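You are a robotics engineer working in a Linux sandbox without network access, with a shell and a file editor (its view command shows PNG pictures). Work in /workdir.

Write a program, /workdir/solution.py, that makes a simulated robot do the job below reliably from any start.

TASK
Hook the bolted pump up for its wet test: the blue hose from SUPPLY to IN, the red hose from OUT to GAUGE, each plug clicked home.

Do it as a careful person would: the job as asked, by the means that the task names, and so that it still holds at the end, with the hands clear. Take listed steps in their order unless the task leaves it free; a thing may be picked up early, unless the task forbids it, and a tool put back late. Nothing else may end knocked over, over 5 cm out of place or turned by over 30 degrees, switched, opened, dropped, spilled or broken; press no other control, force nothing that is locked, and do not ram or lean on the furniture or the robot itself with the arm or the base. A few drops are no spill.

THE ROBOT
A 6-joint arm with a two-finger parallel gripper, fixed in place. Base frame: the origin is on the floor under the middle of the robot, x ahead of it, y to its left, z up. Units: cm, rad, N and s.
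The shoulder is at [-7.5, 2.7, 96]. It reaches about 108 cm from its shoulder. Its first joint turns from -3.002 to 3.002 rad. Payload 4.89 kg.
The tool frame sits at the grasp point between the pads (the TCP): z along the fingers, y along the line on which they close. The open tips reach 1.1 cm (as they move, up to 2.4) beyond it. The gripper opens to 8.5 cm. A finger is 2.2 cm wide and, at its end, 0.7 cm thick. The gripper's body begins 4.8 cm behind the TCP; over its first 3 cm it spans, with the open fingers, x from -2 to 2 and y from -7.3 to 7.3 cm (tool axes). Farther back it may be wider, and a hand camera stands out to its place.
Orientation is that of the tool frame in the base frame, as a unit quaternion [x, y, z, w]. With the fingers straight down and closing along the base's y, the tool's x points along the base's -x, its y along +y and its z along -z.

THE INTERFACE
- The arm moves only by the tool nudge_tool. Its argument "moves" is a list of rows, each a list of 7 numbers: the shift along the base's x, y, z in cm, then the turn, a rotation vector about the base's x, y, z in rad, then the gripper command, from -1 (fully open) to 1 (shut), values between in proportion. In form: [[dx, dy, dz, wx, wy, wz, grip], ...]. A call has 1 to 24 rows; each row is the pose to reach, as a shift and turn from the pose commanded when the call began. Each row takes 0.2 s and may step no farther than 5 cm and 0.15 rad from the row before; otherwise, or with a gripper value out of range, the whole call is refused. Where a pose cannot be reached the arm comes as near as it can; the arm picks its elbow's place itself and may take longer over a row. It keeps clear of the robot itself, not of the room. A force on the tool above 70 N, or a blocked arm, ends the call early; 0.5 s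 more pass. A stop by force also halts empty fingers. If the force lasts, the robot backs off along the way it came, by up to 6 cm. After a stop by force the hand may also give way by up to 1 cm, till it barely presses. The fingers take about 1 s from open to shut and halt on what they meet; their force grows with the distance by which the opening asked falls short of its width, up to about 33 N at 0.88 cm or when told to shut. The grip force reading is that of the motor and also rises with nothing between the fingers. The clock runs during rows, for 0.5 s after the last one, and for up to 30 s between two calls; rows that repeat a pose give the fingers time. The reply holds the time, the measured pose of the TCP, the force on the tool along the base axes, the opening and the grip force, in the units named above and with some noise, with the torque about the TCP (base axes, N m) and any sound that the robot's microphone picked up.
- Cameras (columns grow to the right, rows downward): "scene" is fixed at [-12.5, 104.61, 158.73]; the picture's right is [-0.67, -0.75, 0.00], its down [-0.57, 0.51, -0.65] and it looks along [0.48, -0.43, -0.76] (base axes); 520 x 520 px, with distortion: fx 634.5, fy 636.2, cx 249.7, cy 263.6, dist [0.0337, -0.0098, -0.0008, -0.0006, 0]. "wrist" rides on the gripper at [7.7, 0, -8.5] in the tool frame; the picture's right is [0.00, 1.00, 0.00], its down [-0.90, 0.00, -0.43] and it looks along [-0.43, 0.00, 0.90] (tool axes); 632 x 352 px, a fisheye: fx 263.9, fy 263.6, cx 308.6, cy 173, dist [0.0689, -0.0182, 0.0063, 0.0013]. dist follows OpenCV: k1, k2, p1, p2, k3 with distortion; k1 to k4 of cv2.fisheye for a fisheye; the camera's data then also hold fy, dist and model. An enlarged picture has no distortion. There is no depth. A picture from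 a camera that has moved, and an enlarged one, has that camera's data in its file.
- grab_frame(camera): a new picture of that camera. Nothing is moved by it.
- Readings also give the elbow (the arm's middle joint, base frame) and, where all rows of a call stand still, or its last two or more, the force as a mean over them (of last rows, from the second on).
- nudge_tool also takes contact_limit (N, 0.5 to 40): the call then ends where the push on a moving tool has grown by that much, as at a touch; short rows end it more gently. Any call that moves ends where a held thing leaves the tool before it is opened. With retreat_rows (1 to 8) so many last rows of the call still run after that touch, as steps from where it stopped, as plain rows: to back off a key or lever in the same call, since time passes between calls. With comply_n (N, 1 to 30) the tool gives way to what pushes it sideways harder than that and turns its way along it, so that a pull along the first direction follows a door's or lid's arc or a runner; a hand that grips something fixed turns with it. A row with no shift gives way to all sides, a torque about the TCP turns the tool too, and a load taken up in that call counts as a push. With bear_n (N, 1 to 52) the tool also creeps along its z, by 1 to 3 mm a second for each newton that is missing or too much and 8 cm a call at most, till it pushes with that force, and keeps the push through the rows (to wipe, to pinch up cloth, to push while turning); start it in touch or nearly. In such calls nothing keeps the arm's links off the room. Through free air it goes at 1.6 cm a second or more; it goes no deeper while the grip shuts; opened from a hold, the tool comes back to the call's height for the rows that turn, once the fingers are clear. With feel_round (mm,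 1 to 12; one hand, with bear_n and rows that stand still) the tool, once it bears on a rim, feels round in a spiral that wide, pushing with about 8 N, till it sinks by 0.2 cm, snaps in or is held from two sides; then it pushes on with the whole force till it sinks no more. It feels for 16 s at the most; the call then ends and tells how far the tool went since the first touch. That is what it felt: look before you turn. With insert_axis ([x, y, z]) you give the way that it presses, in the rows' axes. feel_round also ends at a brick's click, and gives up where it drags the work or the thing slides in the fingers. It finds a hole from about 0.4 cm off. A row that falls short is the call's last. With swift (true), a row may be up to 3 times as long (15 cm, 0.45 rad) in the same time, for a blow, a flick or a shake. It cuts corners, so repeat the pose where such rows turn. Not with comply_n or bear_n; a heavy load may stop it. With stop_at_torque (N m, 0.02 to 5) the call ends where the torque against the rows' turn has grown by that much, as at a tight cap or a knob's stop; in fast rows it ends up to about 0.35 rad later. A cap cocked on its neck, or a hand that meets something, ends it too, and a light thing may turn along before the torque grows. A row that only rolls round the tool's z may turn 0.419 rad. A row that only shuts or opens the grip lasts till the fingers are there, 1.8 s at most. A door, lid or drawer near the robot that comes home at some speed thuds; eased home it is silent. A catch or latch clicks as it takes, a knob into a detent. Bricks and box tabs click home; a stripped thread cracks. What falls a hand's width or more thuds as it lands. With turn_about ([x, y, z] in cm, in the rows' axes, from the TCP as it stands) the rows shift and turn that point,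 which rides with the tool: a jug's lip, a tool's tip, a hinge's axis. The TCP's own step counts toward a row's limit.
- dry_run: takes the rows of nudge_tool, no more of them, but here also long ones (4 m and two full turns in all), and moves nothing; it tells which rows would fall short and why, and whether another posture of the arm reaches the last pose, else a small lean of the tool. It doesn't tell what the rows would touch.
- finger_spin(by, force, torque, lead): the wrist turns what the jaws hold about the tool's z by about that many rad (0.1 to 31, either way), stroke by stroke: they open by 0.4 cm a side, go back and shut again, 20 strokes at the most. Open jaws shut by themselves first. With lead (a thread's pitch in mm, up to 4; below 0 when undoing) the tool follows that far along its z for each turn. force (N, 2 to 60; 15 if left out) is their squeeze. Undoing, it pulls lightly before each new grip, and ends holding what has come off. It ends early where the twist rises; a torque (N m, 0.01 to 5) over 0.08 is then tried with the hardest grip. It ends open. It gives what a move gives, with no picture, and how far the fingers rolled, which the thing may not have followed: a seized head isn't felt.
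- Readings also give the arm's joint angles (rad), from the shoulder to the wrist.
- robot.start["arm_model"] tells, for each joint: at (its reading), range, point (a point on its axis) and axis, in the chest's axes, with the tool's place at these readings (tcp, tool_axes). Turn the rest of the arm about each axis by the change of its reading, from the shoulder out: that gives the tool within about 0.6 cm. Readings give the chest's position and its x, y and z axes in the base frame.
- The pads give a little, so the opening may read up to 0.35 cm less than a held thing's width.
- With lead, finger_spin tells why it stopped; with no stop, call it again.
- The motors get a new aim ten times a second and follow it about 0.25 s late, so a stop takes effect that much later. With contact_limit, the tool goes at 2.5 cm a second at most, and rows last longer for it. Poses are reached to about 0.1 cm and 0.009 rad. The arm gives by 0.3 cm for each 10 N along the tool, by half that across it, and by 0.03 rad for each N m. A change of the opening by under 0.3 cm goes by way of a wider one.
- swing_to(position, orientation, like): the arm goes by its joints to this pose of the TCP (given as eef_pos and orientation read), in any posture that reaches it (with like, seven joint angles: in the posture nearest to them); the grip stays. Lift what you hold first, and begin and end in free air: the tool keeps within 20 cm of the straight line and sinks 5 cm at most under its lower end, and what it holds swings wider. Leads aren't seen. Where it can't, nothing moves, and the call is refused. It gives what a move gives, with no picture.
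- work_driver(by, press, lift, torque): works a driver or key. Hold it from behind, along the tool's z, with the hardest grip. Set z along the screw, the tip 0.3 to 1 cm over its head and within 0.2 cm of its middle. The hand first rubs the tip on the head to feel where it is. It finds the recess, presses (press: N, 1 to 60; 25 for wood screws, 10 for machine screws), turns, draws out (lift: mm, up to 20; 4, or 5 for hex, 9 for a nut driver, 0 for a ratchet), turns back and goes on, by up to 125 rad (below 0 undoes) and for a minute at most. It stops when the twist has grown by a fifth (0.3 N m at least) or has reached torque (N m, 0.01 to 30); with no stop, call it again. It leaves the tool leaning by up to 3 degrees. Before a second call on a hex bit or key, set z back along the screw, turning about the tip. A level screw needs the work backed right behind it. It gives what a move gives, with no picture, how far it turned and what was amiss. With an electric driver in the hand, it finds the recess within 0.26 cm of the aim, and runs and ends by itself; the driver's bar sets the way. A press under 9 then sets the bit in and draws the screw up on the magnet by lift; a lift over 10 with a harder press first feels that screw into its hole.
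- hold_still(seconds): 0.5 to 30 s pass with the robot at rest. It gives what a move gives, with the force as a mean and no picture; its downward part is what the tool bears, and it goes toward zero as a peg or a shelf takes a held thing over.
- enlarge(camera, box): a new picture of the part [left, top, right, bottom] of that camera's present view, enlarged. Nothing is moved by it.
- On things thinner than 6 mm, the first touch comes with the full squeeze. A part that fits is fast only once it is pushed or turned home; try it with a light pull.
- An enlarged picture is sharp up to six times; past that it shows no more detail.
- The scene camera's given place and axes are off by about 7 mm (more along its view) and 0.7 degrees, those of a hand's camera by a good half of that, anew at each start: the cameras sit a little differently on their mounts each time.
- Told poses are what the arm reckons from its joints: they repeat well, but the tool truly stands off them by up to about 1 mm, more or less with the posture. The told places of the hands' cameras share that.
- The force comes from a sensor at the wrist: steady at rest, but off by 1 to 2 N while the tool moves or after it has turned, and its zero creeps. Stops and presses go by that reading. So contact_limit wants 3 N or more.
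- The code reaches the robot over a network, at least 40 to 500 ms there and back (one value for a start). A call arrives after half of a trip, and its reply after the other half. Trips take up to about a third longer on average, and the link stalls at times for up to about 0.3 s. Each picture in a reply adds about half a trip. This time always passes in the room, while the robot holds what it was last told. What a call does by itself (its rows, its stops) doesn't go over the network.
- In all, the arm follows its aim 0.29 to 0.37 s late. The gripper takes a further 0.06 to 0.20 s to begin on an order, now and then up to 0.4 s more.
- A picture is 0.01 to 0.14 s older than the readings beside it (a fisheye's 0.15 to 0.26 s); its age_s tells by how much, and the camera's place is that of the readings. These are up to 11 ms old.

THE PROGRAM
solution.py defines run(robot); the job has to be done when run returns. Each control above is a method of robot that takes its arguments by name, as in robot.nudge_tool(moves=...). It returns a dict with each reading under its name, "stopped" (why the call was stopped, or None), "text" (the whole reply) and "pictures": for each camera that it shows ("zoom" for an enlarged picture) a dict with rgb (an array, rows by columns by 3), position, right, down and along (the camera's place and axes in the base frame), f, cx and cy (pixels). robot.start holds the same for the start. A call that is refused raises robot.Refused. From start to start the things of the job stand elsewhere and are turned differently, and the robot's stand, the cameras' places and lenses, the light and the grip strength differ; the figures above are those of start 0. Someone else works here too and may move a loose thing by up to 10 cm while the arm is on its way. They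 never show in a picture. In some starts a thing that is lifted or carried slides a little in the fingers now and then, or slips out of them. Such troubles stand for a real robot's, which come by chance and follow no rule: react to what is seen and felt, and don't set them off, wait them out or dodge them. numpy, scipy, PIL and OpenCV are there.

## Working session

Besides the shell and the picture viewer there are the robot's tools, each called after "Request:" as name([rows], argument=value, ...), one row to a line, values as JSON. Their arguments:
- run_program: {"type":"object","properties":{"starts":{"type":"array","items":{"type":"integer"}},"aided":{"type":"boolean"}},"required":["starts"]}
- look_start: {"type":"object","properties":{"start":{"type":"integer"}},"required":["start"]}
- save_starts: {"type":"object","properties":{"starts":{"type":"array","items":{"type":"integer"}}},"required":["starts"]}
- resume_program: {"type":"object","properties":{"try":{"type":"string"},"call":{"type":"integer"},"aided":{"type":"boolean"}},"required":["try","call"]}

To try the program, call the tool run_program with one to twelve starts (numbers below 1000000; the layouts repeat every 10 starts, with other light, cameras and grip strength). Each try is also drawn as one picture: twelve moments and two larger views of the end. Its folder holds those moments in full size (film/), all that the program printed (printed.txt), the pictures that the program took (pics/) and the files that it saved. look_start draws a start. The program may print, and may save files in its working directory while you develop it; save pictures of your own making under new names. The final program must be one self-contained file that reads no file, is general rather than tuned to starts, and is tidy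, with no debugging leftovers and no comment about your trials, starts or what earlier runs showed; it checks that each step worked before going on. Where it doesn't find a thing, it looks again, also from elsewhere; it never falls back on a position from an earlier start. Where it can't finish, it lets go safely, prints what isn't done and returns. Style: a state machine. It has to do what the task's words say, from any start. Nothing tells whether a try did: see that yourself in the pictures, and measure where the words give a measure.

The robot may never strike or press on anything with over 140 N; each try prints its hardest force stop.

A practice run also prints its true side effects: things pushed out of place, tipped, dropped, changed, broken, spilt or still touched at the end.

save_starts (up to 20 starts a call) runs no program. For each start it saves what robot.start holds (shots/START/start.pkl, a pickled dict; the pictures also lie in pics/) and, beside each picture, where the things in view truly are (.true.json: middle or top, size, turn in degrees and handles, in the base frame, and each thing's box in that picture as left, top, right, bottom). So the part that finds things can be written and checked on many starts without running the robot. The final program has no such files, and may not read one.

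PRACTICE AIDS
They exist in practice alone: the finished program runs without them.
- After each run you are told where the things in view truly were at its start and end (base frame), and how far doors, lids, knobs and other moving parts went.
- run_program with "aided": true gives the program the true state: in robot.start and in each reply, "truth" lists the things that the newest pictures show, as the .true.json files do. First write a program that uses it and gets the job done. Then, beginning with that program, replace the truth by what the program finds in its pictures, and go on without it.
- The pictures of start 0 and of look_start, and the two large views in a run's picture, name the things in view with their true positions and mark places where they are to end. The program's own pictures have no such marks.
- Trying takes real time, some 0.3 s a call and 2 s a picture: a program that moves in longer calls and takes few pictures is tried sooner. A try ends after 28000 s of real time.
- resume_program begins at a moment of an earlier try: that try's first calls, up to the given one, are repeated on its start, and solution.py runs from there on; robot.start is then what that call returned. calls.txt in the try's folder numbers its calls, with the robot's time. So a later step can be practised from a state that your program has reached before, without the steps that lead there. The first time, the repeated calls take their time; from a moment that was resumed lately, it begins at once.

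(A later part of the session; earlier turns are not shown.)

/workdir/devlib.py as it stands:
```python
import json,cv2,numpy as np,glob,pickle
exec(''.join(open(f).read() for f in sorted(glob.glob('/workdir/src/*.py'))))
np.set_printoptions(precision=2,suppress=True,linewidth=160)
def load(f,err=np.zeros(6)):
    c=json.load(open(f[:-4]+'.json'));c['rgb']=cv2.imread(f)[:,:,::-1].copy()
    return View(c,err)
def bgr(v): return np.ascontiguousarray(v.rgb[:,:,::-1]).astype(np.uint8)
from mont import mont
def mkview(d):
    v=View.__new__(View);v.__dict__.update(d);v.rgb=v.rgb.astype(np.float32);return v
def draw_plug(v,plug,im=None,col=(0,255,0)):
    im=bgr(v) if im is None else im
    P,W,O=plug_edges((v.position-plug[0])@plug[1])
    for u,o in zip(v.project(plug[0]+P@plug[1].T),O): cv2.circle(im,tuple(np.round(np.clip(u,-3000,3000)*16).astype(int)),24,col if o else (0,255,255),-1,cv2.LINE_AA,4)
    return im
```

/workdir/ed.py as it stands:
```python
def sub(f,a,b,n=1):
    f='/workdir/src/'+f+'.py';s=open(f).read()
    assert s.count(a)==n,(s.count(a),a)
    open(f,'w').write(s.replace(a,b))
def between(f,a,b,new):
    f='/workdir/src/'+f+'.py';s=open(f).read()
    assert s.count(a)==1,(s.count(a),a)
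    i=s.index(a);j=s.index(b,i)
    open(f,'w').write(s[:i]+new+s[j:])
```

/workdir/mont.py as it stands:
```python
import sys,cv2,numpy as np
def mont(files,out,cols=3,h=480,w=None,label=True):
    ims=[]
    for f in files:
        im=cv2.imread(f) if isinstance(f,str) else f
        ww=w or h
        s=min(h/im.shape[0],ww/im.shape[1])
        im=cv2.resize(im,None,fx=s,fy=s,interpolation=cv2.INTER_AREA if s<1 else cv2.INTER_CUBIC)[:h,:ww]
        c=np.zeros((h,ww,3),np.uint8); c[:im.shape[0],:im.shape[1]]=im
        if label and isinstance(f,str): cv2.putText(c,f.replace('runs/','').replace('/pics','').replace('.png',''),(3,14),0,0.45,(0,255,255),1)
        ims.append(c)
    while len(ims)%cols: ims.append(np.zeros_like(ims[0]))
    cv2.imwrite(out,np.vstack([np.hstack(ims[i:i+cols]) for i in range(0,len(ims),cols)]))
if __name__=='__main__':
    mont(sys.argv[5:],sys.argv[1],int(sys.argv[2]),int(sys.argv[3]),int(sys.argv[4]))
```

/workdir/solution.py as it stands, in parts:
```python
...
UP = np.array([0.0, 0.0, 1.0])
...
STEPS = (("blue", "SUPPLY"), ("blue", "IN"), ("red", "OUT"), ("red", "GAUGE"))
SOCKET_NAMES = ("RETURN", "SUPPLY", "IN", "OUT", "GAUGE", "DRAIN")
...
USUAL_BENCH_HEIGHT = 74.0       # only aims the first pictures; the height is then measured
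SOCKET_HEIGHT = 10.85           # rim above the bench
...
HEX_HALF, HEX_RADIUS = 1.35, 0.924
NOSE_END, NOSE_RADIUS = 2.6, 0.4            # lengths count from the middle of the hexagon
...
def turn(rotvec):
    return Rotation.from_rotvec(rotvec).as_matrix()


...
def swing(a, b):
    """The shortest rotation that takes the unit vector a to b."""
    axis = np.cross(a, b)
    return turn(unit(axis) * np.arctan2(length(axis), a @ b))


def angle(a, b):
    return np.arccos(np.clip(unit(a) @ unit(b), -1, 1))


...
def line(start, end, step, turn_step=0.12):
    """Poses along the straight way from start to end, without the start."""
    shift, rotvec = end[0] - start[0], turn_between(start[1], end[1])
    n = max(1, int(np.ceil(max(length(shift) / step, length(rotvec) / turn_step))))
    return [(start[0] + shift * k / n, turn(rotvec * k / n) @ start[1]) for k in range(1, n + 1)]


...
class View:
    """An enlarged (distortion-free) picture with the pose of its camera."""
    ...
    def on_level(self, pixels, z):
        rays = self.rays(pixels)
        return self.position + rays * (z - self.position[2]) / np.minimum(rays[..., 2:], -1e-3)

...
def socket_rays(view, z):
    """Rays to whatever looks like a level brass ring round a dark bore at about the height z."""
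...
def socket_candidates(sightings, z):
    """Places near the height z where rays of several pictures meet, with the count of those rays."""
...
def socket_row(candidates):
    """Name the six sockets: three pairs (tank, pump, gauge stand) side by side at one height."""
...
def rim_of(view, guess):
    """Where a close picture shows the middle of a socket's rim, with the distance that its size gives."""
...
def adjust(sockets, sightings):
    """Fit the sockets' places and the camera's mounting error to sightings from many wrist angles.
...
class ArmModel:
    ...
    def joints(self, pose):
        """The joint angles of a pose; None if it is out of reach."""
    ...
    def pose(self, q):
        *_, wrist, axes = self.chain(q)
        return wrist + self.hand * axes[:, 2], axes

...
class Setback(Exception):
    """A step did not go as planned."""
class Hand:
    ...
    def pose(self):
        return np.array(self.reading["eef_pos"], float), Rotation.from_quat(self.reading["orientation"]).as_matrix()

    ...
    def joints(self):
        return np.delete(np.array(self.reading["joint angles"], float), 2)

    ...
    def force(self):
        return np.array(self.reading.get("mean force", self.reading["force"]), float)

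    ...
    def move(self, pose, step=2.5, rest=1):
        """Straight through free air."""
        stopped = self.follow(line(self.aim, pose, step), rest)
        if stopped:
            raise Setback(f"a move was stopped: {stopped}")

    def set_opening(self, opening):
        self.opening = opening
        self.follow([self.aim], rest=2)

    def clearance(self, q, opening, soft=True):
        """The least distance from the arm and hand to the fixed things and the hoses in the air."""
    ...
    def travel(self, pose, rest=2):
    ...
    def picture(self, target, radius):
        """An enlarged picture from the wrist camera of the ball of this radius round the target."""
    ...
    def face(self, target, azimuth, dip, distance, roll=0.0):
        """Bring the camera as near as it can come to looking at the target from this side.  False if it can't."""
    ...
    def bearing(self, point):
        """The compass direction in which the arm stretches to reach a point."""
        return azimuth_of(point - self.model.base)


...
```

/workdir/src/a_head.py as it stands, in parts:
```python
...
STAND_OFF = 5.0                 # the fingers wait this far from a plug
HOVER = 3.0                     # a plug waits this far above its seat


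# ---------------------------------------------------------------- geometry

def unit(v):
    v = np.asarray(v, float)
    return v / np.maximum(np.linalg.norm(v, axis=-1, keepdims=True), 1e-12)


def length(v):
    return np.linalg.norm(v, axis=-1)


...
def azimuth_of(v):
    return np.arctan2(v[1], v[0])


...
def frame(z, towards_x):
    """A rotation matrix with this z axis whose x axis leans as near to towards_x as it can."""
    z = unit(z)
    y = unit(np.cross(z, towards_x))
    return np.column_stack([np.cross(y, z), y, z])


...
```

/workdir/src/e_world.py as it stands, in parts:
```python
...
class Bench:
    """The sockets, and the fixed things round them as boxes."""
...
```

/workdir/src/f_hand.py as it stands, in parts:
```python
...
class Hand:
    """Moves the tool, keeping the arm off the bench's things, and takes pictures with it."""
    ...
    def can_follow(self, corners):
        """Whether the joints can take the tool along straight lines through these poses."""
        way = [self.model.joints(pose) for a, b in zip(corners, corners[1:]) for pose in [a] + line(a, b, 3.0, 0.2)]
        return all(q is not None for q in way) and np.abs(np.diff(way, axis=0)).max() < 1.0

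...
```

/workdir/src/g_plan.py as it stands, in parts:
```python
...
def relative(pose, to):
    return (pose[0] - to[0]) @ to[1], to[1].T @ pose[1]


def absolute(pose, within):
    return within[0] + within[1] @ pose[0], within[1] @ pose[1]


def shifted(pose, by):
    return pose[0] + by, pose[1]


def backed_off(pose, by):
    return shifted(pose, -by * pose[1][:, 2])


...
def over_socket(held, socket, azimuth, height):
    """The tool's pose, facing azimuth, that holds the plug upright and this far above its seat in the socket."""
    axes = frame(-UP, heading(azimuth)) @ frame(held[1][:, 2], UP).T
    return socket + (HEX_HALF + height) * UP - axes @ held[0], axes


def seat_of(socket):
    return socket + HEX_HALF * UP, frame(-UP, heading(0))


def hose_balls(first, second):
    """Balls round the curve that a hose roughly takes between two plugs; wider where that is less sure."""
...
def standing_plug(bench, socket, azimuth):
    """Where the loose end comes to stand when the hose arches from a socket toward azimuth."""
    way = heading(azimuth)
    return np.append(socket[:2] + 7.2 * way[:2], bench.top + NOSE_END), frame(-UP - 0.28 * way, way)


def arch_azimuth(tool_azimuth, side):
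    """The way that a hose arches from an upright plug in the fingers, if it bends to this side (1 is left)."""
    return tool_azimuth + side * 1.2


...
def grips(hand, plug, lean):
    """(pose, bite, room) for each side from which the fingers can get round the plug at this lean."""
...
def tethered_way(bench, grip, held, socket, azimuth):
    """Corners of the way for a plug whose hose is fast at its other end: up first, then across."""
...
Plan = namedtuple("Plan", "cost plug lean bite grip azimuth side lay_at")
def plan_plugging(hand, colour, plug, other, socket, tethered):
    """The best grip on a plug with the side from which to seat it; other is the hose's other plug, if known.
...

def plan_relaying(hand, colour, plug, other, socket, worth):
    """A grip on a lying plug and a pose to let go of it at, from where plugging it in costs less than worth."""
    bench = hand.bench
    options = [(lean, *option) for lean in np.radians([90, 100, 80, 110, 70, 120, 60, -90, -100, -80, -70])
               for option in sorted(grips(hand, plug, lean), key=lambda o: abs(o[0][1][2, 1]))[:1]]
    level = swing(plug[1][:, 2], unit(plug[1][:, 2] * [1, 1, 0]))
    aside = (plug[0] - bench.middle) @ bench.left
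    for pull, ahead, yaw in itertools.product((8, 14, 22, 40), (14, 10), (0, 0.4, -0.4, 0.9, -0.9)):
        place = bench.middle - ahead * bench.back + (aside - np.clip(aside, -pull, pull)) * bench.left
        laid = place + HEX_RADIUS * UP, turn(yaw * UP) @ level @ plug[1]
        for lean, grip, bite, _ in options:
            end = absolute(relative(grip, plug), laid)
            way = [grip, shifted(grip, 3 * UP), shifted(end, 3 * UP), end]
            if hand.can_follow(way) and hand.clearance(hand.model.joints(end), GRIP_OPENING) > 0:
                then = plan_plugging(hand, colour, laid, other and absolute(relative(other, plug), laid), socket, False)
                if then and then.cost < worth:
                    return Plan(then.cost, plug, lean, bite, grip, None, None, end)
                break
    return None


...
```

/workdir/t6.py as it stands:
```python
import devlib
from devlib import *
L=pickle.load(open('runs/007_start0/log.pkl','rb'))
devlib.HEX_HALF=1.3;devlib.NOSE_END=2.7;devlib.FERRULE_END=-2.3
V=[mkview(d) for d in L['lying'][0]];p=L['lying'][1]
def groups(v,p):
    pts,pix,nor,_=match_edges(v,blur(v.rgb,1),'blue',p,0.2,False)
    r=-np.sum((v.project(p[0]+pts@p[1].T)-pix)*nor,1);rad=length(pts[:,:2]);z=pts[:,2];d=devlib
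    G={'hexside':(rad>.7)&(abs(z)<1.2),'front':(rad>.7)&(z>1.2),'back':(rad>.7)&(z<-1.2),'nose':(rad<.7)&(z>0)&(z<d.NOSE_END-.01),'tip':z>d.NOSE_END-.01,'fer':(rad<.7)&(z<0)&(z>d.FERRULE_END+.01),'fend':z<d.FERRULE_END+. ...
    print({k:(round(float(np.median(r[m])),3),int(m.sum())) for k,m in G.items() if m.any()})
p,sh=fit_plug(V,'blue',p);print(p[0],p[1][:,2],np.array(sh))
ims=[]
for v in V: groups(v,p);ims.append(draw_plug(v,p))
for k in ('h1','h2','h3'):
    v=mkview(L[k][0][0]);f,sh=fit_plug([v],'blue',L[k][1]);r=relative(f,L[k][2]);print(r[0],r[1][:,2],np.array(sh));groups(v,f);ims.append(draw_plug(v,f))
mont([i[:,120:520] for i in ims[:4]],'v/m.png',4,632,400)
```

View /workdir/runs/007_start0/film.png

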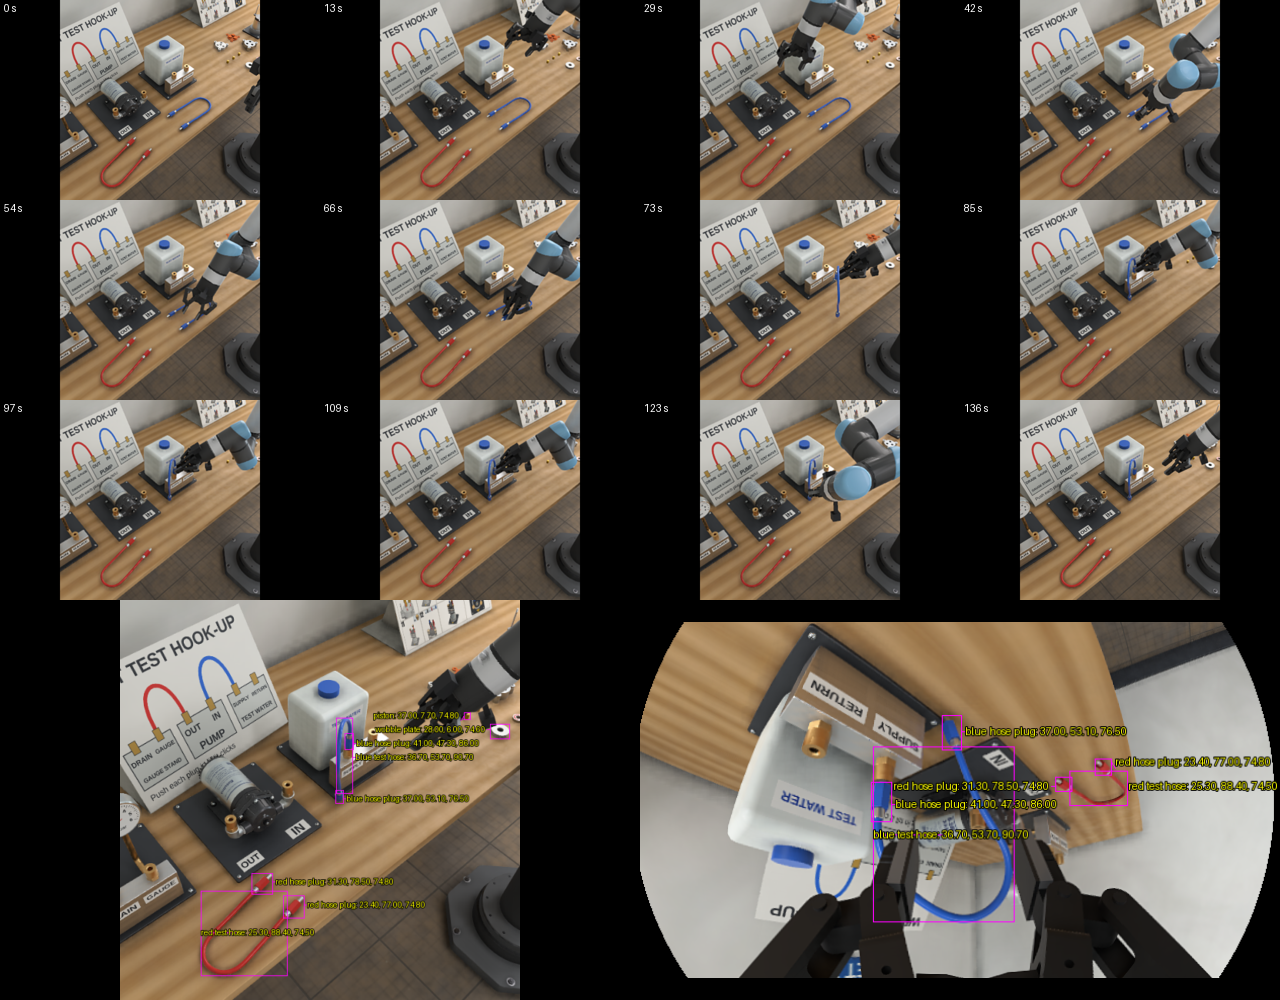

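```bash
cd /workdir && cat runs/007_start0/printed.txt | cut -c1-260; ls runs/007_start0; python t6.py; nproc; time python t7.py
```

```text
[-0.57 -0.01  0.2  -0.   -0.   -0.  ] [41.01 47.25 84.84]
[(array([22.97, 57.59, 74.57]), array([ 0.03,  1.  , -0.06])), (array([30.96, 57.24, 74.7 ]), array([ 0.05,  1.  , -0.05]))]
[23.04 57.57 74.8 ] [ 0.03  1.   -0.01] [np.float64(0.7391304347826086), np.float64(0.8260869565217391)]
[23.05 57.61 74.79] [ 0.04  1.   -0.02] [np.float64(0.7391304347826086), np.float64(0.782608695652174), np.float64(0.6808510638297872)]
[ 1.8 -3.3  2. ]
[ 2.13 -3.46  1.9 ] 1.81
plan [-0.14  0.    2.35] [ 0.81 -0.    0.58]
held [-0.25  0.09  2.6 ] [ 0.86 -0.01  0.51] [np.float64(0.9183673469387755)] [23.15 57.63 80.49] 1.81
lifted [([23.1, 57.9, 80.8], 90, 8.0), ([31.3, 57.5, 74.9], 90, 177.0)]
held [-0.24  0.04  2.61] [0.87 0.   0.5 ] [np.float64(0.7962962962962963)] [29.12 47.51 92.12] 1.81
turned [([29.0, 47.3, 91.9], 1, 57.0), ([25.3, 52.4, 77.6], 17, 40.0)]
held [-0.24  0.02  2.57] [ 0.87 -0.    0.5 ] [np.float64(0.7962962962962963)] [41.07 47.46 89.12] 1.81
over [([40.9, 47.2, 88.9], 1, 57.0), ([37.0, 53.1, 76.5], 16, 39.0)]
1.5 [-0.07 -0.02  1.5 ] [1.44 1.93 1.21] [-0.37, 0.23, 0.03] None {}
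1.35 [-0.02  0.05  1.28] [1.42 1.82 1.2 ] [-0.29, 0.16, 0.01] None {}
1.2 [-0.02  0.05  1.18] [1.58 1.67 1.21] [-0.3, 0.19, 0.06] None {}
1.05 [0.01 0.02 1.09] [3.09 2.95 2.49] [-0.21, 0.1, 0.01] None {}
0.9 [0.01 0.04 0.98] [2.55 2.29 4.26] [-0.19, 0.15, 0.08] None {}
0.75 [0.01 0.04 0.93] [1.89 1.99 5.3 ] [-0.23, 0.11, 0.0] None {}
0.6 [0.04 0.03 0.87] [1.85 2.12 6.85] [-0.2, 0.13, 0.04] None {}
0.45 [0.01 0.03 0.61] [1.9  2.43 5.43] [-0.25, 0.15, 0.02] None {}
0.3 [0.   0.04 0.56] [1.59 1.98 7.87] [-0.2, 0.11, 0.0] None {}
0.15 [-0.    0.02  0.52] [ 1.71  2.26 10.5 ] [-0.11, 0.08, 0.03] None {}
0.0 [-0.    0.    0.44] [ 1.65  2.18 12.73] [-0.09, 0.09, 0.06] None {}
-0.15 [-0.01 -0.01  0.39] [ 1.5   2.39 14.75] [-0.08, 0.06, 0.02] None {}
-0.3 [-0.01  0.01  0.33] [ 1.48  2.56 17.01] [-0.05, 0.03, 0.0] None {}
-0.45 [-0.01  0.03  0.01] [ 1.91  2.96 13.58] [-0.1, 0.07, 0.04] None {'heard': 'snap'}
held [-0.15  0.04  2.53] [0.85 0.   0.52] [np.float64(0.8148148148148148)] [41.05 47.43 86.11] 1.81
in [([41.0, 47.3, 85.9], 1, 57.0), ([37.0, 53.1, 76.5], 16, 39.0)]
0 [0.01 0.05 0.01] [2.27 2.75 2.82]
0.2 [0.01 0.05 0.  ] [ 1.37  1.35 -4.2 ]
0.4 [0.03 0.06 0.09] [  2.15   2.05 -11.03]
open [([41.0, 47.3, 86.0], 0, 57.0), ([37.0, 53.1, 76.5], 16, 39.0)]
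away [([41.0, 47.3, 86.0], 0, 57.0), ([37.0, 53.1, 76.5], 16, 39.0)]
True
True
True
[(array([36.98, 53.11, 76.8 ]), array([ 0.21, -0.24, -0.95])), (array([41.03, 47.36, 86.3 ]), array([ 0.  , -0.01, -1.  ]))]
end [([41.0, 47.3, 86.0], 0, 57.0), ([37.0, 53.1, 76.5], 16, 39.0)]
calls.txt
film
film.png
log.pkl
pics
printed.txt
solution.py
[23.03 57.57 74.79] [0.04 1.   0.  ] [0.8  0.96 0.94]
{'hexside': (-0.01, 48), 'front': (0.056, 10), 'back': (-0.065, 7), 'nose': (-0.003, 23), 'tip': (-0.033, 7), 'fer': (-0.011, 16), 'fend': (-0.059, 7)}
{'hexside': (-0.018, 42), 'front': (-0.013, 15), 'back': (-0.039, 6), 'nose': (0.0, 17), 'tip': (-0.01, 5), 'fer': (0.013, 16), 'fend': (-0.003, 7)}
{'hexside': (-0.015, 48), 'front': (-0.003, 15), 'back': (-0.013, 8), 'nose': (-0.003, 21), 'tip': (-0.075, 7), 'fer': (0.016, 16), 'fend': (0.003, 7)}
[-0.1   0.07  2.32] [ 0.83 -0.    0.56] [0.81]
{'hexside': (-0.01, 48), 'front': (0.0, 15), 'back': (0.0, 15), 'nose': (-0.074, 23), 'tip': (-0.093, 7), 'fer': (0.004, 16), 'fend': (0.005, 7)}
[-0.11  0.03  2.37] [0.83 0.   0.56] [0.91]
{'hexside': (-0.007, 46), 'front': (0.002, 15), 'back': (-0.005, 15), 'nose': (0.002, 23), 'tip': (0.002, 7), 'fer': (-0.165, 8), 'fend': (0.015, 7)}
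[-0.09  0.01  2.29] [0.83 0.   0.56] [0.81]
{'hexside': (-0.009, 42), 'front': (0.002, 15), 'back': (-0.01, 15), 'nose': (0.022, 22), 'tip': (0.0, 7), 'fer': (-0.017, 14), 'fend': (0.005, 7)}
2
0 blue [ 0.12 50.   55.    1.  ] | 2nd [ 0.3  50.   19.23  0.  ] 2.9
0 red [ 0.79 75.   40.    1.  ] | 2nd [ 0.43 50.   13.25 20.  ] 1.6
1 blue [ 0.29 50.   60.    1.  ] | 2nd [ 0.21 50.   33.59 10.  ] 2.7
1 red [ 0.4 55.  40.   1. ] | 2nd [ 0.32 50.    4.    0.  ] 2.8
2 blue [ 0.12 50.   55.    1.  ] | 2nd [ 0.3  50.   19.23  0.  ] 2.7
2 red ('relay', array([36.37, 77.99, 74.8 ]), array([32.17, 70.46, 76.61]), 0.47) | 2nd [ 0.35 50.   13.36 10.  ] 2.6
3 blue [ 0.11 50.   55.    1.  ] | 2nd [ 0.3  50.   19.23  0.  ] 2.8
3 red [ 0.63 60.   40.    1.  ] | 2nd [ 0.35 50.   13.25 10.  ] 1.6
4 blue [ 0.14 50.   60.    1.  ] | 2nd [ 0.21 50.   33.59 10.  ] 2.4
4 red [ 1.1 55.  40.   1. ] | 2nd [ 0.32 50.    4.    0.  ] 1.9
5 blue [ 0.12 50.   55.    1.  ] | 2nd [ 0.3  50.   19.23  0.  ] 3.8
5 red [ 0.78 75.   40.    1.  ] | 2nd [ 0.53 50.   13.25 25.  ] 1.7
6 blue [ 0.12 50.   55.    1.  ] | 2nd [ 0.3  50.   19.23  0.  ] 3.0
6 red [  7.15  75.   -35.    -1.  ] | 2nd None 28.1
7 blue [ 0.12 50.   55.    1.  ] | 2nd [ 0.3  50.   19.23  0.  ] 2.7
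7 red ('relay', array([41.52, 82.08, 74.8 ]), array([36.95, 74.17, 76.46]), 0.42) | 2nd [ 0.32 50.    4.11  0.  ] 3.1
8 blue [ 0.12 50.   55.    1.  ] | 2nd [ 0.3  50.   19.23  0.  ] 2.5
8 red [ 0.66 75.   50.    1.  ] | 2nd [ 0.22 50.   23.39 10.  ] 1.5
9 blue [ 0.12 50.   55.    1.  ] | 2nd [ 0.3  50.   19.23  0.  ] 2.8
9 red [ 0.56 70.   45.    1.  ] | 2nd [ 0.29 50.   18.31 10.  ] 1.5
real	1m15.838s
user	1m15.619s
sys	0m0.093s
```

```bash
cd /workdir && cat > t9.py <<'EOF'
from devlib import *
import time,sys
class Rb: pass
def setup(s,col):
    rb=Rb();rb.start=pickle.load(open(f'shots/{s}/start.pkl','rb'));h=Hand(rb)
    x,y={0:(41,64.1),1:(41,54.1),2:(46,59.1),3:(41,59.1),4:(41,54.1),5:(46,64.1),6:(51,54.1),7:(51,54.1),8:(56,54.1),9:(46,54.1)}[s%10]
    h.bench=B=Bench({n:np.array([x,y+d,84.85]) for n,d in zip(SOCKET_NAMES,(-24.4,-16.8,0,13.77,30.6,38.2))})
    T=json.load(open(f'shots/{s}/pics/000_scene.true.json'))['things']
    H=[t for t in T if t['name']==col+' test hose'][0];P=[]
    for t in T:
        if t['name']==col+' hose plug':
            c=np.array(t['centre']);k=min(np.array(H['corners']),key=lambda k:length(k-c));a=unit((c-k)*[1,1,0]);P.append((c-.2*a,frame(a,UP)))
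    h.hoses={'blue':hose_balls(seat_of(B.sockets['SUPPLY']),seat_of(B.sockets['IN']))} if col=='red' else {}
    return h,B,P
if __name__=='__main__':
    for s in range(10):
        for col in ('blue','red'):
            h,B,P=setup(s,col);print(s,col,h.model.base,[(p[0]-B.middle,round(np.degrees(azimuth_of(p[1][:,2])))) for p in P])
    h,B,P=setup(6,'red')
    for p in P:
        print(p[0],p[1][:,2])
        for lean in [30,40,50,60,70,80,90,100,110,120,130,-60,-70,-80,-90,-100,-110,-120]:
            print(lean,[(round(float(np.degrees(np.arcsin(o[0][1][2,1])))),o[1],round(float(o[2]),1)) for o in grips(h,p,np.radians(lean))])
EOF
python t9.py
```

```text
0 blue [ 6.  0. 96.] [(array([-18.01, -13.38,   0.8 ]), 88), (array([-10.01, -13.68,   0.8 ]), 88)]
0 red [ 6.  0. 96.] [(array([-17.64,   6.21,   0.8 ]), -79), (array([-9.74,  7.71,  0.8 ]), -78)]
1 blue [ 6.01  0.   96.  ] [(array([-13.58, -20.34,   0.8 ]), 127), (array([ -7.08, -15.65,   0.8 ]), 126)]
1 red [ 6.01  0.   96.  ] [(array([-18.28,   1.7 ,   0.8 ]), -66), (array([-10.98,   4.9 ,   0.8 ]), -67)]
2 blue [ 6.    0.01 96.  ] [(array([-15.23, -18.67,   0.8 ]), 111), (array([ -7.82, -15.77,   0.8 ]), 113)]
2 red [ 6.    0.01 96.  ] [(array([-17.03,  15.  ,   0.8 ]), -111), (array([-9.63, 12.  ,  0.8 ]), -111)]
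3 blue [ 6.01  0.   96.  ] [(array([-17.9 ,  -9.46,   0.8 ]), 119), (array([-10.8 ,  -5.86,   0.8 ]), 119)]
3 red [ 6.01  0.   96.  ] [(array([-18.64,   5.8 ,   0.8 ]), -108), (array([-11.04,   3.3 ,   0.8 ]), -108)]
4 blue [ 5.99  0.01 96.01] [(array([-14.1 , -17.59,   0.8 ]), 90), (array([ -6.1 , -17.39,   0.8 ]), 90)]
4 red [ 5.99  0.01 96.01] [(array([-17.38,   6.31,   0.8 ]), -95), (array([-9.48,  5.41,  0.8 ]), -97)]
5 blue [ 6.    0.01 96.01] [(array([-17.5 , -10.56,   0.8 ]), 61), (array([-10.5 , -14.26,   0.8 ]), 61)]
5 red [ 6.    0.01 96.01] [(array([-19.72,   6.71,   0.8 ]), -83), (array([-11.82,   7.51,   0.8 ]), -85)]
6 blue [ 6.   -0.02 96.  ] [(array([-19.48,  -3.28,   0.8 ]), 97), (array([-11.57,  -1.98,   0.8 ]), 99)]
6 red [ 6.   -0.02 96.  ] [(array([-14.48,  18.3 ,   0.8 ]), -67), (array([-7.08, 21.3 ,  0.8 ]), -67)]
7 blue [ 6.01  0.   95.99] [(array([-14.67, -23.78,   0.8 ]), 99), (array([ -6.97, -21.58,   0.8 ]), 99)]
7 red [ 6.01  0.   95.99] [(array([-16.88,  17.9 ,   0.8 ]), -67), (array([-9.48, 21.1 ,  0.8 ]), -67)]
8 blue [ 6.01  0.   96.03] [(array([-14.58, -22.38,   0.8 ]), 97), (array([ -6.58, -21.48,   0.8 ]), 95)]
8 red [ 6.01  0.   96.03] [(array([-15.  ,  10.59,   0.8 ]), -61), (array([-8.  , 14.59,  0.8 ]), -59)]
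9 blue [ 5.99 -0.03 96.  ] [(array([-19.1 , -14.79,   0.8 ]), 90), (array([-11.1 , -14.69,   0.8 ]), 90)]
9 red [ 5.99 -0.03 96.  ] [(array([-18.42,  12.01,   0.8 ]), -83), (array([-10.52,  12.71,   0.8 ]), -85)]
[36.52 79.28 74.8 ] [ 0.4  -0.92  0.  ]
30 []
40 []
50 []
60 []
70 []
80 [(-1, 0.85, 3.1)]
90 [(-1, 0.85, 3.1)]
100 [(-1, 0.85, 3.1)]
110 []
120 []
130 []
-60 []
-70 []
-80 [(1, 0.85, 3.1)]
-90 [(1, 0.85, 3.1)]
-100 [(1, 0.85, 3.1)]
-110 []
-120 []
[43.92 82.28 74.8 ] [ 0.4  -0.92  0.  ]
30 []
40 []
50 []
60 []
70 []
80 []
90 []
100 []
110 []
120 []
130 []
-60 []
-70 []
-80 []
-90 []
-100 []
-110 []
-120 []
```

View /workdir/shots/6/pics/000_scene.png

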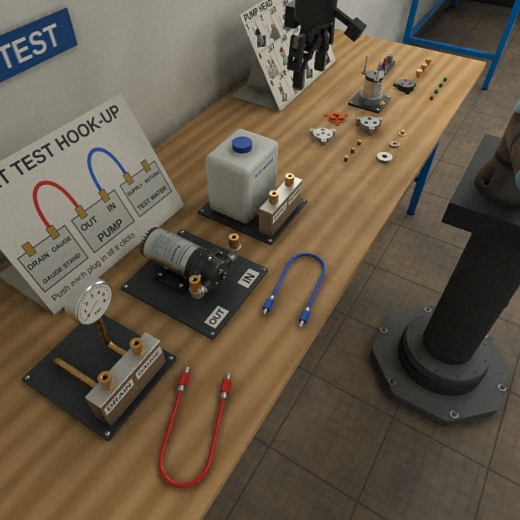

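```bash
cd /workdir && python - <<'EOF'
from ed import *
s=open('src/g_plan.py').read()
i=s.index('def plan_relaying')
s=s[:i]+'''def hose_ends(plugs):
    """Each plug with the hose's other plug, or with None if that was not found."""
    return [(plug, next((other for other in plugs if other is not plug), None)) for plug in plugs]


def cheapest(plans):
    return min(filter(None, plans), key=lambda plan: plan.cost, default=None)


def plan_relaying(hand, colour, plugs, socket, worth):
    """A grip on a loose hose's plug and a pose to let go of it at, from where plugging in costs less than worth."""
    bench = hand.bench
    options = [[(lean, *option) for lean in np.radians([90, 100, 80, 110, 70, 120, 60, 45, -90, -100, -80, -70])
                for option in sorted(grips(hand, plug, lean), key=lambda o: abs(o[0][1][2, 1]))[:1]] for plug in plugs]
    middle = np.mean([plug[0] for plug in plugs], axis=0)
    aside = (middle - bench.middle) @ bench.left
    for yaw, ahead, pull in itertools.product((0, 0.4, -0.4, 0.9, -0.9), (14, 11), (10, 16, 24, 40)):
        place = bench.middle - ahead * bench.back + (aside - np.clip(aside, -pull, pull)) * bench.left
        for plug, plug_options in zip(plugs, options):
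            level = swing(plug[1][:, 2], unit(plug[1][:, 2] * [1, 1, 0]))
            offset = turn(yaw * UP) @ np.clip(plug[0] - middle, -4, 4) * [1, 1, 0]
            laid = place + offset + HEX_RADIUS * UP, turn(yaw * UP) @ level @ plug[1]
            for lean, grip, bite, _ in plug_options:
                end = absolute(relative(grip, plug), laid)
                way = [grip, shifted(grip, 2 * UP), shifted(end, 2 * UP), end]
                if hand.can_follow(way) and hand.clearance(hand.model.joints(end), GRIP_OPENING) > 0:
                    ends = hose_ends([absolute(relative(each, plug), laid) for each in plugs])
                    then = cheapest(plan_plugging(hand, colour, *pair, socket, False) for pair in ends)
                    if then and then.cost < worth:
                        return Plan(then.cost, plug, lean, bite, grip, None, None, end)
                    break
    return None


def plan_first_plug(hand, colour, plugs, socket):
    """Choose the end of a loose hose to plug in first, or to lay down better where the arm can't get at it well."""
    best = None
    for yaw in (0, 0.2, -0.2):          # shutting fingers turn a lying plug by this much
        for plug, other in hose_ends(plugs):
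            turned = plug[0], turn(yaw * UP) @ plug[1]
            best = cheapest([best, plan_plugging(hand, colour, turned, other, socket, False)])
        if best and best.cost < 1.6:
            return best
    return plan_relaying(hand, colour, plugs, socket, 1.3 if best else np.inf) or best


'''
open('src/g_plan.py','w').write(s)
EOF
cat > src/h_job.py <<'EOF'
# ---------------------------------------------------------------- the job as a state machine

class State(Enum):
    SURVEY = auto()         # find the row of sockets
    CALIBRATE = auto()      # measure the sockets and the camera's mounting
    FIND = auto()           # find the loose plugs of the next step's hose
    INSPECT = auto()        # look at a plug closely and plan the grip
    GRIP = auto()
    RELAY = auto()          # lay the hose down where the arm gets at it better
    CARRY = auto()
    ALIGN = auto()          # see how the plug sits in the fingers and set it over the bore
    INSERT = auto()
    TUG = auto()            # try the plug with a light pull
    RELEASE = auto()
    VERIFY = auto()         # look at all four plugs
    RECOVER = auto()        # after a setback: put down what is held and get clear
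    DONE = auto()
    FAILED = auto()


class Job:
    """Each state has a method of its name, which checks its own work and returns the next state."""

    def __init__(self, robot):
        self.robot = robot
        self.hand = Hand(robot)
        self.calibrated = False
        self.seated = set()             # sockets whose plug has clicked home and stood a pull
        self.setbacks = Counter()       # by step
        self.loose_ends = {}            # by colour, where a hose's second plug is expected
        self.plugs = []
        self.views = []                 # close pictures of the plug to grip
        self.plan = None
        self.held = None                # the plug's pose in tool axes

    def run(self):
        state = State.SURVEY
        while state not in (State.DONE, State.FAILED):
            try:
                state = getattr(self, state.name.lower())()
            except (Setback, self.robot.Refused) as trouble:
                print(f"{state.name}: {trouble}")
                self.setbacks[self.step] += 1
                state = State.RECOVER if self.setbacks[self.step] <= MOST_SETBACKS + 3 else State.FAILED
        for colour, name in STEPS:
            print(f"{colour} plug in {name}: {'clicked home' if name in self.seated else 'NOT DONE'}")

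    @property
    def step(self):
        """The colour and socket of the first step that isn't done."""
        return next((step for step in STEPS if step[1] not in self.seated), None)

    @property
    def colour(self):
        return self.step[0]

    @property
    def socket(self):
        return self.hand.bench.sockets[self.step[1]]

    @property
    def anchor(self):
        """The pose of the present hose's seated plug, if it has one."""
        names = [name for colour, name in STEPS if colour == self.colour and name in self.seated]
        return seat_of(self.hand.bench.sockets[names[0]]) if names else None

    @property
    def holding(self):
        return self.hand.opening == 0 and 1.3 < self.hand.width < 2.1

    @property
    def height(self):
        """How far the held plug is above its seat."""
        return absolute(self.held, self.hand.pose)[0][2] - seat_of(self.socket)[0][2]

    def above_seat(self, height):
        return over_socket(self.held, self.socket, self.plan.azimuth, height)

    def check_hold(self):
        if not self.holding:
            raise Setback(f"the fingers hold no plug: they are {self.hand.width:.2f} cm apart")

    def survey(self):
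        hand, scene = self.hand, self.robot.start["pictures"]["scene"]
        hand.bench = None
        z = USUAL_BENCH_HEIGHT + SOCKET_HEIGHT
        middle = View(scene).on_level([scene["cx"], scene["cy"]], z - 5) + 5 * UP
        sightings = []
        for ahead, left in SURVEY_SPOTS:
            target = middle + [ahead + 3 * self.setbacks[self.step] % 10, left, 0]
            if hand.face(target, 0.3 * hand.bearing(target), 1.15, 34):
                view = hand.picture(target, 30)
                sightings += [(view.position, ray) for ray in socket_rays(view, z)]
                row = socket_row(socket_candidates(sightings, z))
                if row:
                    hand.bench = Bench(row)
                    return State.CALIBRATE
        raise Setback("the sockets were not found")

    def calibrate(self):
        hand, rough = self.hand, self.hand.bench.sockets
        names, sightings = [name for _, name in STEPS], []
        for round_by, dip, distance, roll in ((-0.7, 0.9, 14, -0.3), (0.3, 1.1, 28, -1.3), (-0.2, 1.1, 19, 1.3)):
            names.reverse()
            for name in names:
                if hand.face(rough[name], hand.bearing(rough[name]) + round_by, dip, distance, roll):
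                    view = hand.picture(rough[name], 3)
                    rim = rim_of(view, rough[name])
                    if rim is not None:
                        sightings.append((name, view, (rim - view.position) @ view.axes))
        counts = Counter(sighting[0] for sighting in sightings)
        if any(counts[name] < 2 for name in names):
            raise Setback("not every socket showed in two close pictures")
        sockets, hand.mount_error = adjust(rough, sightings)
        for spare, neighbour in (("RETURN", "SUPPLY"), ("DRAIN", "GAUGE")):
            sockets[spare] = rough[spare] + sockets[neighbour] - rough[neighbour]
        hand.bench, self.calibrated = Bench(sockets), True
        return State.FIND

    def lookouts(self):
        """Places to search for the hose's loose plugs, likeliest first, each with the sides to look from."""
        hand, bench = self.hand, self.hand.bench
        back, variation = azimuth_of(bench.back), 0.15 * ((self.setbacks[self.step] + 1) % 3 - 1)
        if self.anchor:
            yield self.loose_ends[self.colour][0], [(back + variation + turned, 0.7) for turned in (0.8, -0.4, 0.2)]
        between = np.mean([bench.sockets[name] for colour, name in STEPS if colour == self.colour], axis=0)
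        for ahead, left in ((13, 0), (13, -18), (13, 18), (2, 0), (2, 18), (2, -18), (13, -36), (13, 36)):
            target = between - ahead * bench.back + left * bench.left - (SOCKET_HEIGHT - 1) * UP
            yield target, [(hand.bearing(target) + variation + turned, 1.05) for turned in (0.3, -0.9, -0.3)]

    def find(self):
        hand, anchor = self.hand, self.anchor
        wanted, self.plugs = 1 if anchor else 2, []
        for target, sides in self.lookouts():
            views = []
            for azimuth, dip in sides:
                if hand.face(target, azimuth, dip, 34):
                    views.append(hand.picture(target, 22))
                for plug in find_plugs(views, self.colour, hand.bench) if len(views) > 1 else []:
                    if all(length(plug[0] - known[0]) > 1.7 for known in self.plugs + [anchor] if known):
                        self.plugs.append(plug)
                if len(self.plugs) >= wanted:
                    del self.plugs[wanted:]
                    return State.INSPECT
        if not self.plugs:
            raise Setback(f"no loose {self.colour} plug was found")
        return State.INSPECT

    def choose_plan(self):
        hand, anchor = self.hand, self.anchor
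        if anchor:
            self.loose_ends[self.colour] = self.plugs[0]
            hand.hoses[self.colour] = hose_balls(anchor, self.plugs[0])[:-2]
            plan = plan_plugging(hand, self.colour, self.plugs[0], anchor, self.socket, True)
        else:
            plan = plan_first_plug(hand, self.colour, self.plugs, self.socket)
        if plan is None:
            raise Setback(f"the fingers can't get at the {self.colour} plug")
        return plan

    def inspect(self):
        hand, close_views = self.hand, {}
        while True:
            self.plan = self.choose_plan()
            chosen = int(np.argmin([length(plug[0] - self.plan.plug[0]) for plug in self.plugs]))
            if chosen in close_views:
                self.views = close_views[chosen]
                self.plugs.insert(0, self.plugs.pop(chosen))
                return State.GRIP
            centre, axes = self.plugs[chosen]
            dip = 1.0 - 0.4 * abs(axes[2, 2])
            views = [hand.picture(centre, 4) for round_by in (-1.2, 0.3)
                     if hand.face(centre, hand.bearing(centre) + round_by, dip, 18)]
            if len(views) < 2:
                raise Setback("the plug can't be seen from two sides")
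            self.plugs[chosen], shares = fit_plug(views, self.colour, self.plugs[chosen])
            if min(shares) < LEAST_OUTLINE:
                raise Setback("close pictures don't show the plug where it was seen")
            close_views[chosen] = views

    def grip(self):
        hand, plan, seen = self.hand, self.plan, self.plugs[0]
        hand.opening = GRIP_OPENING
        hand.travel(backed_off(plan.grip, STAND_OFF))
        plug, shares = fit_plug(self.views + [hand.picture(seen[0], 4)], self.colour, seen)
        if min(shares) < LEAST_OUTLINE:
            raise Setback("the plug no longer shows where it was seen")
        grip = shifted(plan.grip, plug[0] - seen[0])
        hand.move(backed_off(grip, 3.0), rest=0)
        hand.follow(line(hand.aim, grip, 0.4), contact_limit=9)
        if length(hand.pose[0] - grip[0]) > 0.6:
            raise Setback("the fingers met something before they were round the plug")
        hand.set_opening(0)
        self.held = relative((plug[0], plan.plug[1]), hand.pose)
        self.held[0][1] = 0.0
        self.check_hold()
        return State.RELAY if plan.lay_at else State.CARRY

    def relay(self):
        hand, end = self.hand, self.plan.lay_at
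        hand.move(shifted(hand.aim, 2 * UP), 1.0, rest=0)
        hand.move(shifted(end, 2 * UP), 1.0, rest=0)
        self.check_hold()
        hand.follow(line(hand.aim, end, 0.3), contact_limit=6)
        self.let_go()
        return State.FIND

    def carry(self):
        hand, bench = self.hand, self.hand.bench
        hand.hoses.pop(self.colour, None)
        if self.anchor:
            for corner in tethered_way(bench, hand.aim, self.held, self.socket, self.plan.azimuth):
                hand.move(corner, 1.5, rest=0)
                self.check_hold()
        else:
            hand.move(shifted(hand.aim, 4 * UP), 1.5, rest=0)
            self.check_hold()
            hand.travel(shifted(self.above_seat(2 * HOVER), -10 * bench.back), rest=0)
            self.check_hold()
            hand.move(self.above_seat(HOVER), 1.5)
            self.check_hold()
        return State.ALIGN

    def look_in_hand(self):
        """Measure how the plug sits in the fingers."""
        tool = self.hand.pose

        def between_pads(plug):
            centre, axes = relative(plug, tool)
            return [centre[1] / 0.05, axes[1, 2] / 0.02]

        expected = absolute(self.held, tool)
        view = self.hand.picture(expected[0], 4)
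        plug, shares = fit_plug([view], self.colour, expected, between_pads)
        if shares[0] < LEAST_OUTLINE:
            raise Setback("the plug doesn't show clearly between the fingers")
        self.held = relative(plug, tool)

    def align(self):
        hand = self.hand
        for _ in range(4):
            hand.move(self.above_seat(HOVER - 0.8), 1.0, rest=2)
            self.check_hold()
            self.look_in_hand()
            centre, axes = absolute(self.held, hand.aim)
            if length((centre + NOSE_END * axes[:, 2] - self.socket)[:2]) < 0.15 and angle(axes[:, 2], -UP) < 0.07:
                return State.INSERT
        raise Setback("the plug doesn't come to rest over the bore")

    def insert(self):
        hand, entry = self.hand, NOSE_END - HEX_HALF
        hand.move(self.above_seat(entry + 0.3), 0.5, rest=0)
        hand.follow(line(hand.aim, self.above_seat(0.6), 0.1), contact_limit=10)
        self.check_hold()
        if self.height > entry - 0.25:
            raise Setback("the nose did not enter the bore")
        for height in (-0.5, -0.8, -1.1):
            hand.follow(line(hand.aim, self.above_seat(height), 0.15), rest=2)
            if hand.reading.get("heard") in CLICKS:
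                return State.TUG
        raise Setback("the plug did not click")

    def tug(self):
        hand, home = self.hand, self.height
        hand.move(self.above_seat(home), 0.3, rest=2)
        slack = hand.force[2]
        hand.move(self.above_seat(home + 0.35), 0.15, rest=2)
        pull = slack - hand.force[2]
        hand.move(self.above_seat(home), 0.3)
        if pull < 5:
            raise Setback(f"the plug gave way to a pull of {pull:.1f} N")
        return State.RELEASE

    def let_go(self):
        """Open the fingers and draw them back the way they came."""
        hand = self.hand
        self.held = None
        hand.set_opening(GRIP_OPENING)
        hand.move(backed_off(hand.aim, STAND_OFF), 1.2, rest=0)

    def release(self):
        hand, colour, socket, anchor = self.hand, self.colour, self.socket, self.anchor
        if anchor is None:
            self.loose_ends[colour] = standing_plug(hand.bench, socket, arch_azimuth(self.plan.azimuth, self.plan.side))
        hand.hoses[colour] = hose_balls(seat_of(socket), anchor or self.loose_ends[colour])
        self.seated.add(self.step[1])
        self.let_go()
        return State.FIND if self.step else State.VERIFY

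    def verify(self):
        hand, bench = self.hand, self.hand.bench
        for colour, name in STEPS[::-1]:
            seat = seat_of(bench.sockets[name])

            def in_socket(plug):
                return np.concatenate([(plug[0] - seat[0])[:2] / 0.05, plug[1][:2, 2] / 0.02])

            for round_by in (0.3, -0.2, 0.8):
                if hand.face(seat[0], azimuth_of(bench.back) + round_by, 0.4, 22):
                    plug, shares = fit_plug([hand.picture(seat[0], 4)], colour, seat, in_socket)
                    if shares[0] >= LEAST_OUTLINE and length(plug[0] - seat[0]) < 0.25:
                        break
            else:
                self.seated.discard(name)
                raise Setback(f"the {colour} plug doesn't show home in {name}")
        return State.DONE

    def recover(self):
        self.let_go()
        if self.setbacks[self.step] > MOST_SETBACKS:
            return State.FAILED
        return State.FIND if self.calibrated else State.SURVEY


def run(robot):
    Job(robot).run()
EOF
python - <<'EOF'
from ed import *
sub('a_head','''HOVER = 3.0                     # a plug waits this far above its seat
''','''HOVER = 3.0                     # a plug waits this far above its seat
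LEAST_OUTLINE = 0.45            # so much of a plug's outline must show where it is taken to be
MOST_SETBACKS = 3               # for each plug
CLICKS = ("snap", "click")

# Where to look for the sockets: ahead and left of the point that the scene camera is aimed at.
SURVEY_SPOTS = ((4, -22), (4, -8), (4, 8), (4, 22), (10, 34), (10, 0), (10, -34), (10, -46), (16, -15), (16, 15))
''')
EOF
cat > dev.py <<'EOF'


# ---- development logging
import pickle, time
np.set_printoptions(precision=2,suppress=True,linewidth=200)
LOG=[]
def _keep(tag,views,*x):
    LOG.append((tag,[dict(v.__dict__,rgb=v.rgb.astype(np.uint8)) for v in views])+x)
_fit=fit_plug
def fit_plug(views,colour,guess,belief=None):
    p,s=_fit(views,colour,guess,belief);_keep('fit',views,colour,guess,p,JOB.hand.pose)
    print('    fit#%d'%(len(LOG)-1),p[0],p[1][:,2],'d',p[0]-guess[0],'shares',np.array(s));return p,s
_find=find_plugs
def find_plugs(views,colour,bench):
    P=_find(views,colour,bench);_keep('find',views,colour,P)
    print('    find#%d'%(len(LOG)-1),len(views),*[f'{p[0]}{p[1][:,2]}' for p in P]);return P
_follow=Hand.follow
def follow(self,poses,rest=1,**o):
    st=_follow(self,poses,rest,**o)
    if st or self.reading.get('heard') or STATE[0] in('insert','tug'):
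        print('    follow',st,self.reading.get('heard'),'F',self.force,'w',self.width,'h %.2f'%JOB.height if JOB.held is not None and JOB.step else '')
    return st
Hand.follow=follow
STATE=['']
def _wrap(name):
    f=getattr(Job,name)
    def g(self):
        STATE[0]=name;t=time.process_time()
        print('[%5.1f]'%self.hand.reading['time_s'],name,self.step)
        r=f(self);h=self.hand
        if name=='calibrate': print('    mount',h.mount_error[:3],np.degrees(h.mount_error[3:]),*[h.bench.sockets[n] for n in SOCKET_NAMES])
        if name=='inspect':
            p=self.plan;print('    plan cost %.2f lean %.0f bite %.2f'%(p.cost,np.degrees(p.lean),p.bite),'tool',p.grip[1][:,2],'az',p.azimuth and round(np.degrees(p.azimuth)),p.side,p.lay_at and p.lay_at[0],'cpu %.1f'%(time.process_time()-t))
        if name in('grip','align') and self.held is not None: print('    held',self.held[0],self.held[1][:,2],'w',h.width)
        return r
    setattr(Job,name,g)
for _s in State:
    if hasattr(Job,_s.name.lower()): _wrap(_s.name.lower())
def run(robot):
    global JOB
    JOB=Job(robot)
    try: JOB.run()
    finally: pickle.dump((JOB.hand.bench and JOB.hand.bench.sockets,JOB.hand.mount_error,LOG),open('log.pkl','wb'))
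EOF
cat src/*.py dev.py > solution.py; python t7.py | grep red
```

```text
0 red [ 0.79 75.   40.    1.  ] | 2nd [ 0.43 50.   13.25 20.  ] 1.4
1 red [ 0.4 55.  40.   1. ] | 2nd [ 0.32 50.    4.    0.  ] 2.5
2 red ('relay', array([28.97, 80.99, 74.8 ]), array([28.32, 71.09, 76.46]), 2.27) | 2nd [ 0.35 50.   13.36 10.  ] 3.1
3 red [ 0.63 60.   40.    1.  ] | 2nd [ 0.35 50.   13.25 10.  ] 1.7
4 red [ 1.1 55.  40.   1. ] | 2nd [ 0.32 50.    4.    0.  ] 2.3
5 red [ 0.78 75.   40.    1.  ] | 2nd [ 0.53 50.   13.25 25.  ] 2.0
6 red ('relay', array([36.52, 79.28, 74.8 ]), array([33.25, 69.37, 76.46]), 0.42) | 2nd [ 0.32 50.    4.11  0.  ] 4.2
7 red ('relay', array([34.12, 78.88, 74.8 ]), array([33.25, 68.97, 76.46]), 0.42) | 2nd [ 0.32 50.    4.11  0.  ] 4.4
8 red [ 0.66 75.   50.    1.  ] | 2nd [ 0.22 50.   23.39 10.  ] 1.5
9 red [ 0.56 70.   45.    1.  ] | 2nd [ 0.29 50.   18.31 10.  ] 1.4
```

Request:
run_program(starts=[0])

```text
start 0: the program ran to its end; ended at 257 s after 108 calls; force stops 0; side effects: none; picture: runs/008_start0/film.png
truly, at the start (base frame, cm): blue test hose middle [26.5, 46.8, 74.5]; blue hose plug middle [23.0, 57.8, 74.8], turned 7.0 degrees; blue hose plug middle [31.0, 57.5, 74.8], turned 8.0 degrees; red test hose middle [25.3, 88.4, 74.5]; red hose plug middle [23.4, 77.0, 74.8], turned 21.0 degrees; red hose plug middle [31.3, 78.5, 74.8], turned 21.0 degrees
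truly, at the end (base frame, cm): blue test hose middle [37.9, 54.6, 90.7]; blue hose plug middle [41.0, 47.3, 85.9], turned 55.0 degrees; blue hose plug middle [38.2, 54.5, 76.5], turned 32.0 degrees; red test hose middle [25.3, 88.4, 74.5]; red hose plug middle [23.4, 77.0, 74.8], turned 21.0 degrees; red hose plug middle [31.3, 78.5, 74.8], turned 21.0 degrees; piston middle [37.0, 7.7, 74.8], turned -90.0 degrees; wobble plate middle [28.0, 6.0, 74.6], turned -90.0 degrees
 [0.93]
    fit#4 [41.08 47.25 88.3 ] [-0.    0.01 -1.  ] d [ 0.   -0.01  0.01] shares [0.87]
    held [0.07 0.02 2.19] [ 0.85 -0.    0.53] w 1.81
[113.9] insert ('blue', 'SUPPLY')
    follow None None F [-0.5  5.3 -0.8] w 1.81 h 1.66
    follow None None F [-2.6 -1.5  3.5] w 1.81 h 0.74
    follow None snap F [-2.24 -1.33 11.53] w 1.81 h 0.00
[122.7] tug ('blue', 'SUPPLY')
    follow None None F [-0.34  0.46  0.41] w 1.81 h 0.01
    follow None None F [ -0.72  -1.22 -11.01] w 1.81 h 0.01
    follow None None F [-2.1 -2.6 -6.7] w 1.81 h 0.02
[128.2] release ('blue', 'SUPPLY')
[132.7] find ('blue', 'IN')
    find#5 2 [41.08 47.39 86.17][-0.03 -0.03 -1.  ] [38.15 54.44 76.77][ 0.21 -0.23 -0.95]
[140.1] inspect ('blue', 'IN')
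    fit#6 [38.18 54.47 76.66] [ 0.21 -0.21 -0.96] d [ 0.03  0.03 -0.1 ] shares [1.   0.98]
    plan cost 0.88 lean 45 bite 1.10 tool [ 0.79  0.15 -0.6 ] az -10 -1.0 None cpu 4.0
[158.7] grip ('blue', 'IN')
GRIP: no clear way leads there
[158.7] recover ('blue', 'IN')
[165.1] find ('blue', 'IN')
    find#7 2 [38.16 54.47 76.75][ 0.2  -0.22 -0.95] [41.09 47.42 86.17][-0.05 -0.02 -1.  ]
[173.1] inspect ('blue', 'IN')
    fit#8 [38.18 54.47 76.67] [ 0.21 -0.21 -0.96] d [ 0.02  0.01 -0.08] shares [1.   0.98]
    plan cost 0.88 lean 45 bite 1.10 tool [ 0.79  0.15 -0.6 ] az -10 -1.0 None cpu 2.2
[189.7] grip ('blue', 'IN')
GRIP: no clear way leads there
[189.7] recover ('blue', 'IN')
[195.0] find ('blue', 'IN')
    find#9 2 [38.18 54.42 76.77][ 0.21 -0.24 -0.95] [41.14 47.34 86.15][-0.05 -0.05 -1.  ]
[203.4] inspect ('blue', 'IN')
    fit#10 [38.17 54.51 76.65] [ 0.21 -0.21 -0.96] d [-0.    0.09 -0.12] shares [0.98 0.98]
    plan cost 0.91 lean 45 bite 1.10 tool [ 0.79  0.14 -0.6 ] az -10 -1.0 None cpu 2.5
[217.5] grip ('blue', 'IN')
GRIP: no clear way leads there
[217.5] recover ('blue', 'IN')
[222.9] find ('blue', 'IN')
    find#11 2 [41.11 47.4  86.14][-0.07 -0.05 -1.  ]
    find#12 3 [38.15 54.44 76.77][ 0.2  -0.23 -0.95] [41.1  47.38 86.15][-0.05 -0.03 -1.  ] [48.75 43.47 92.3 ][-0.37  0.93  0.07] [51.82 44.38 91.75][0.03 1.   0.01]
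[236.8] inspect ('blue', 'IN')
    fit#13 [38.2  54.5  76.67] [ 0.21 -0.21 -0.96] d [ 0.05  0.07 -0.1 ] shares [0.98 0.98]
    plan cost 0.88 lean 45 bite 1.10 tool [ 0.79  0.13 -0.6 ] az -10 -1.0 None cpu 2.0
[251.5] grip ('blue', 'IN')
GRIP: no clear way leads there
[251.5] recover ('blue', 'IN')
blue plug in SUPPLY: clicked home
blue plug in IN: NOT DONE
red plug in OUT: NOT DONE
red plug in GAUGE: NOT DONE
```

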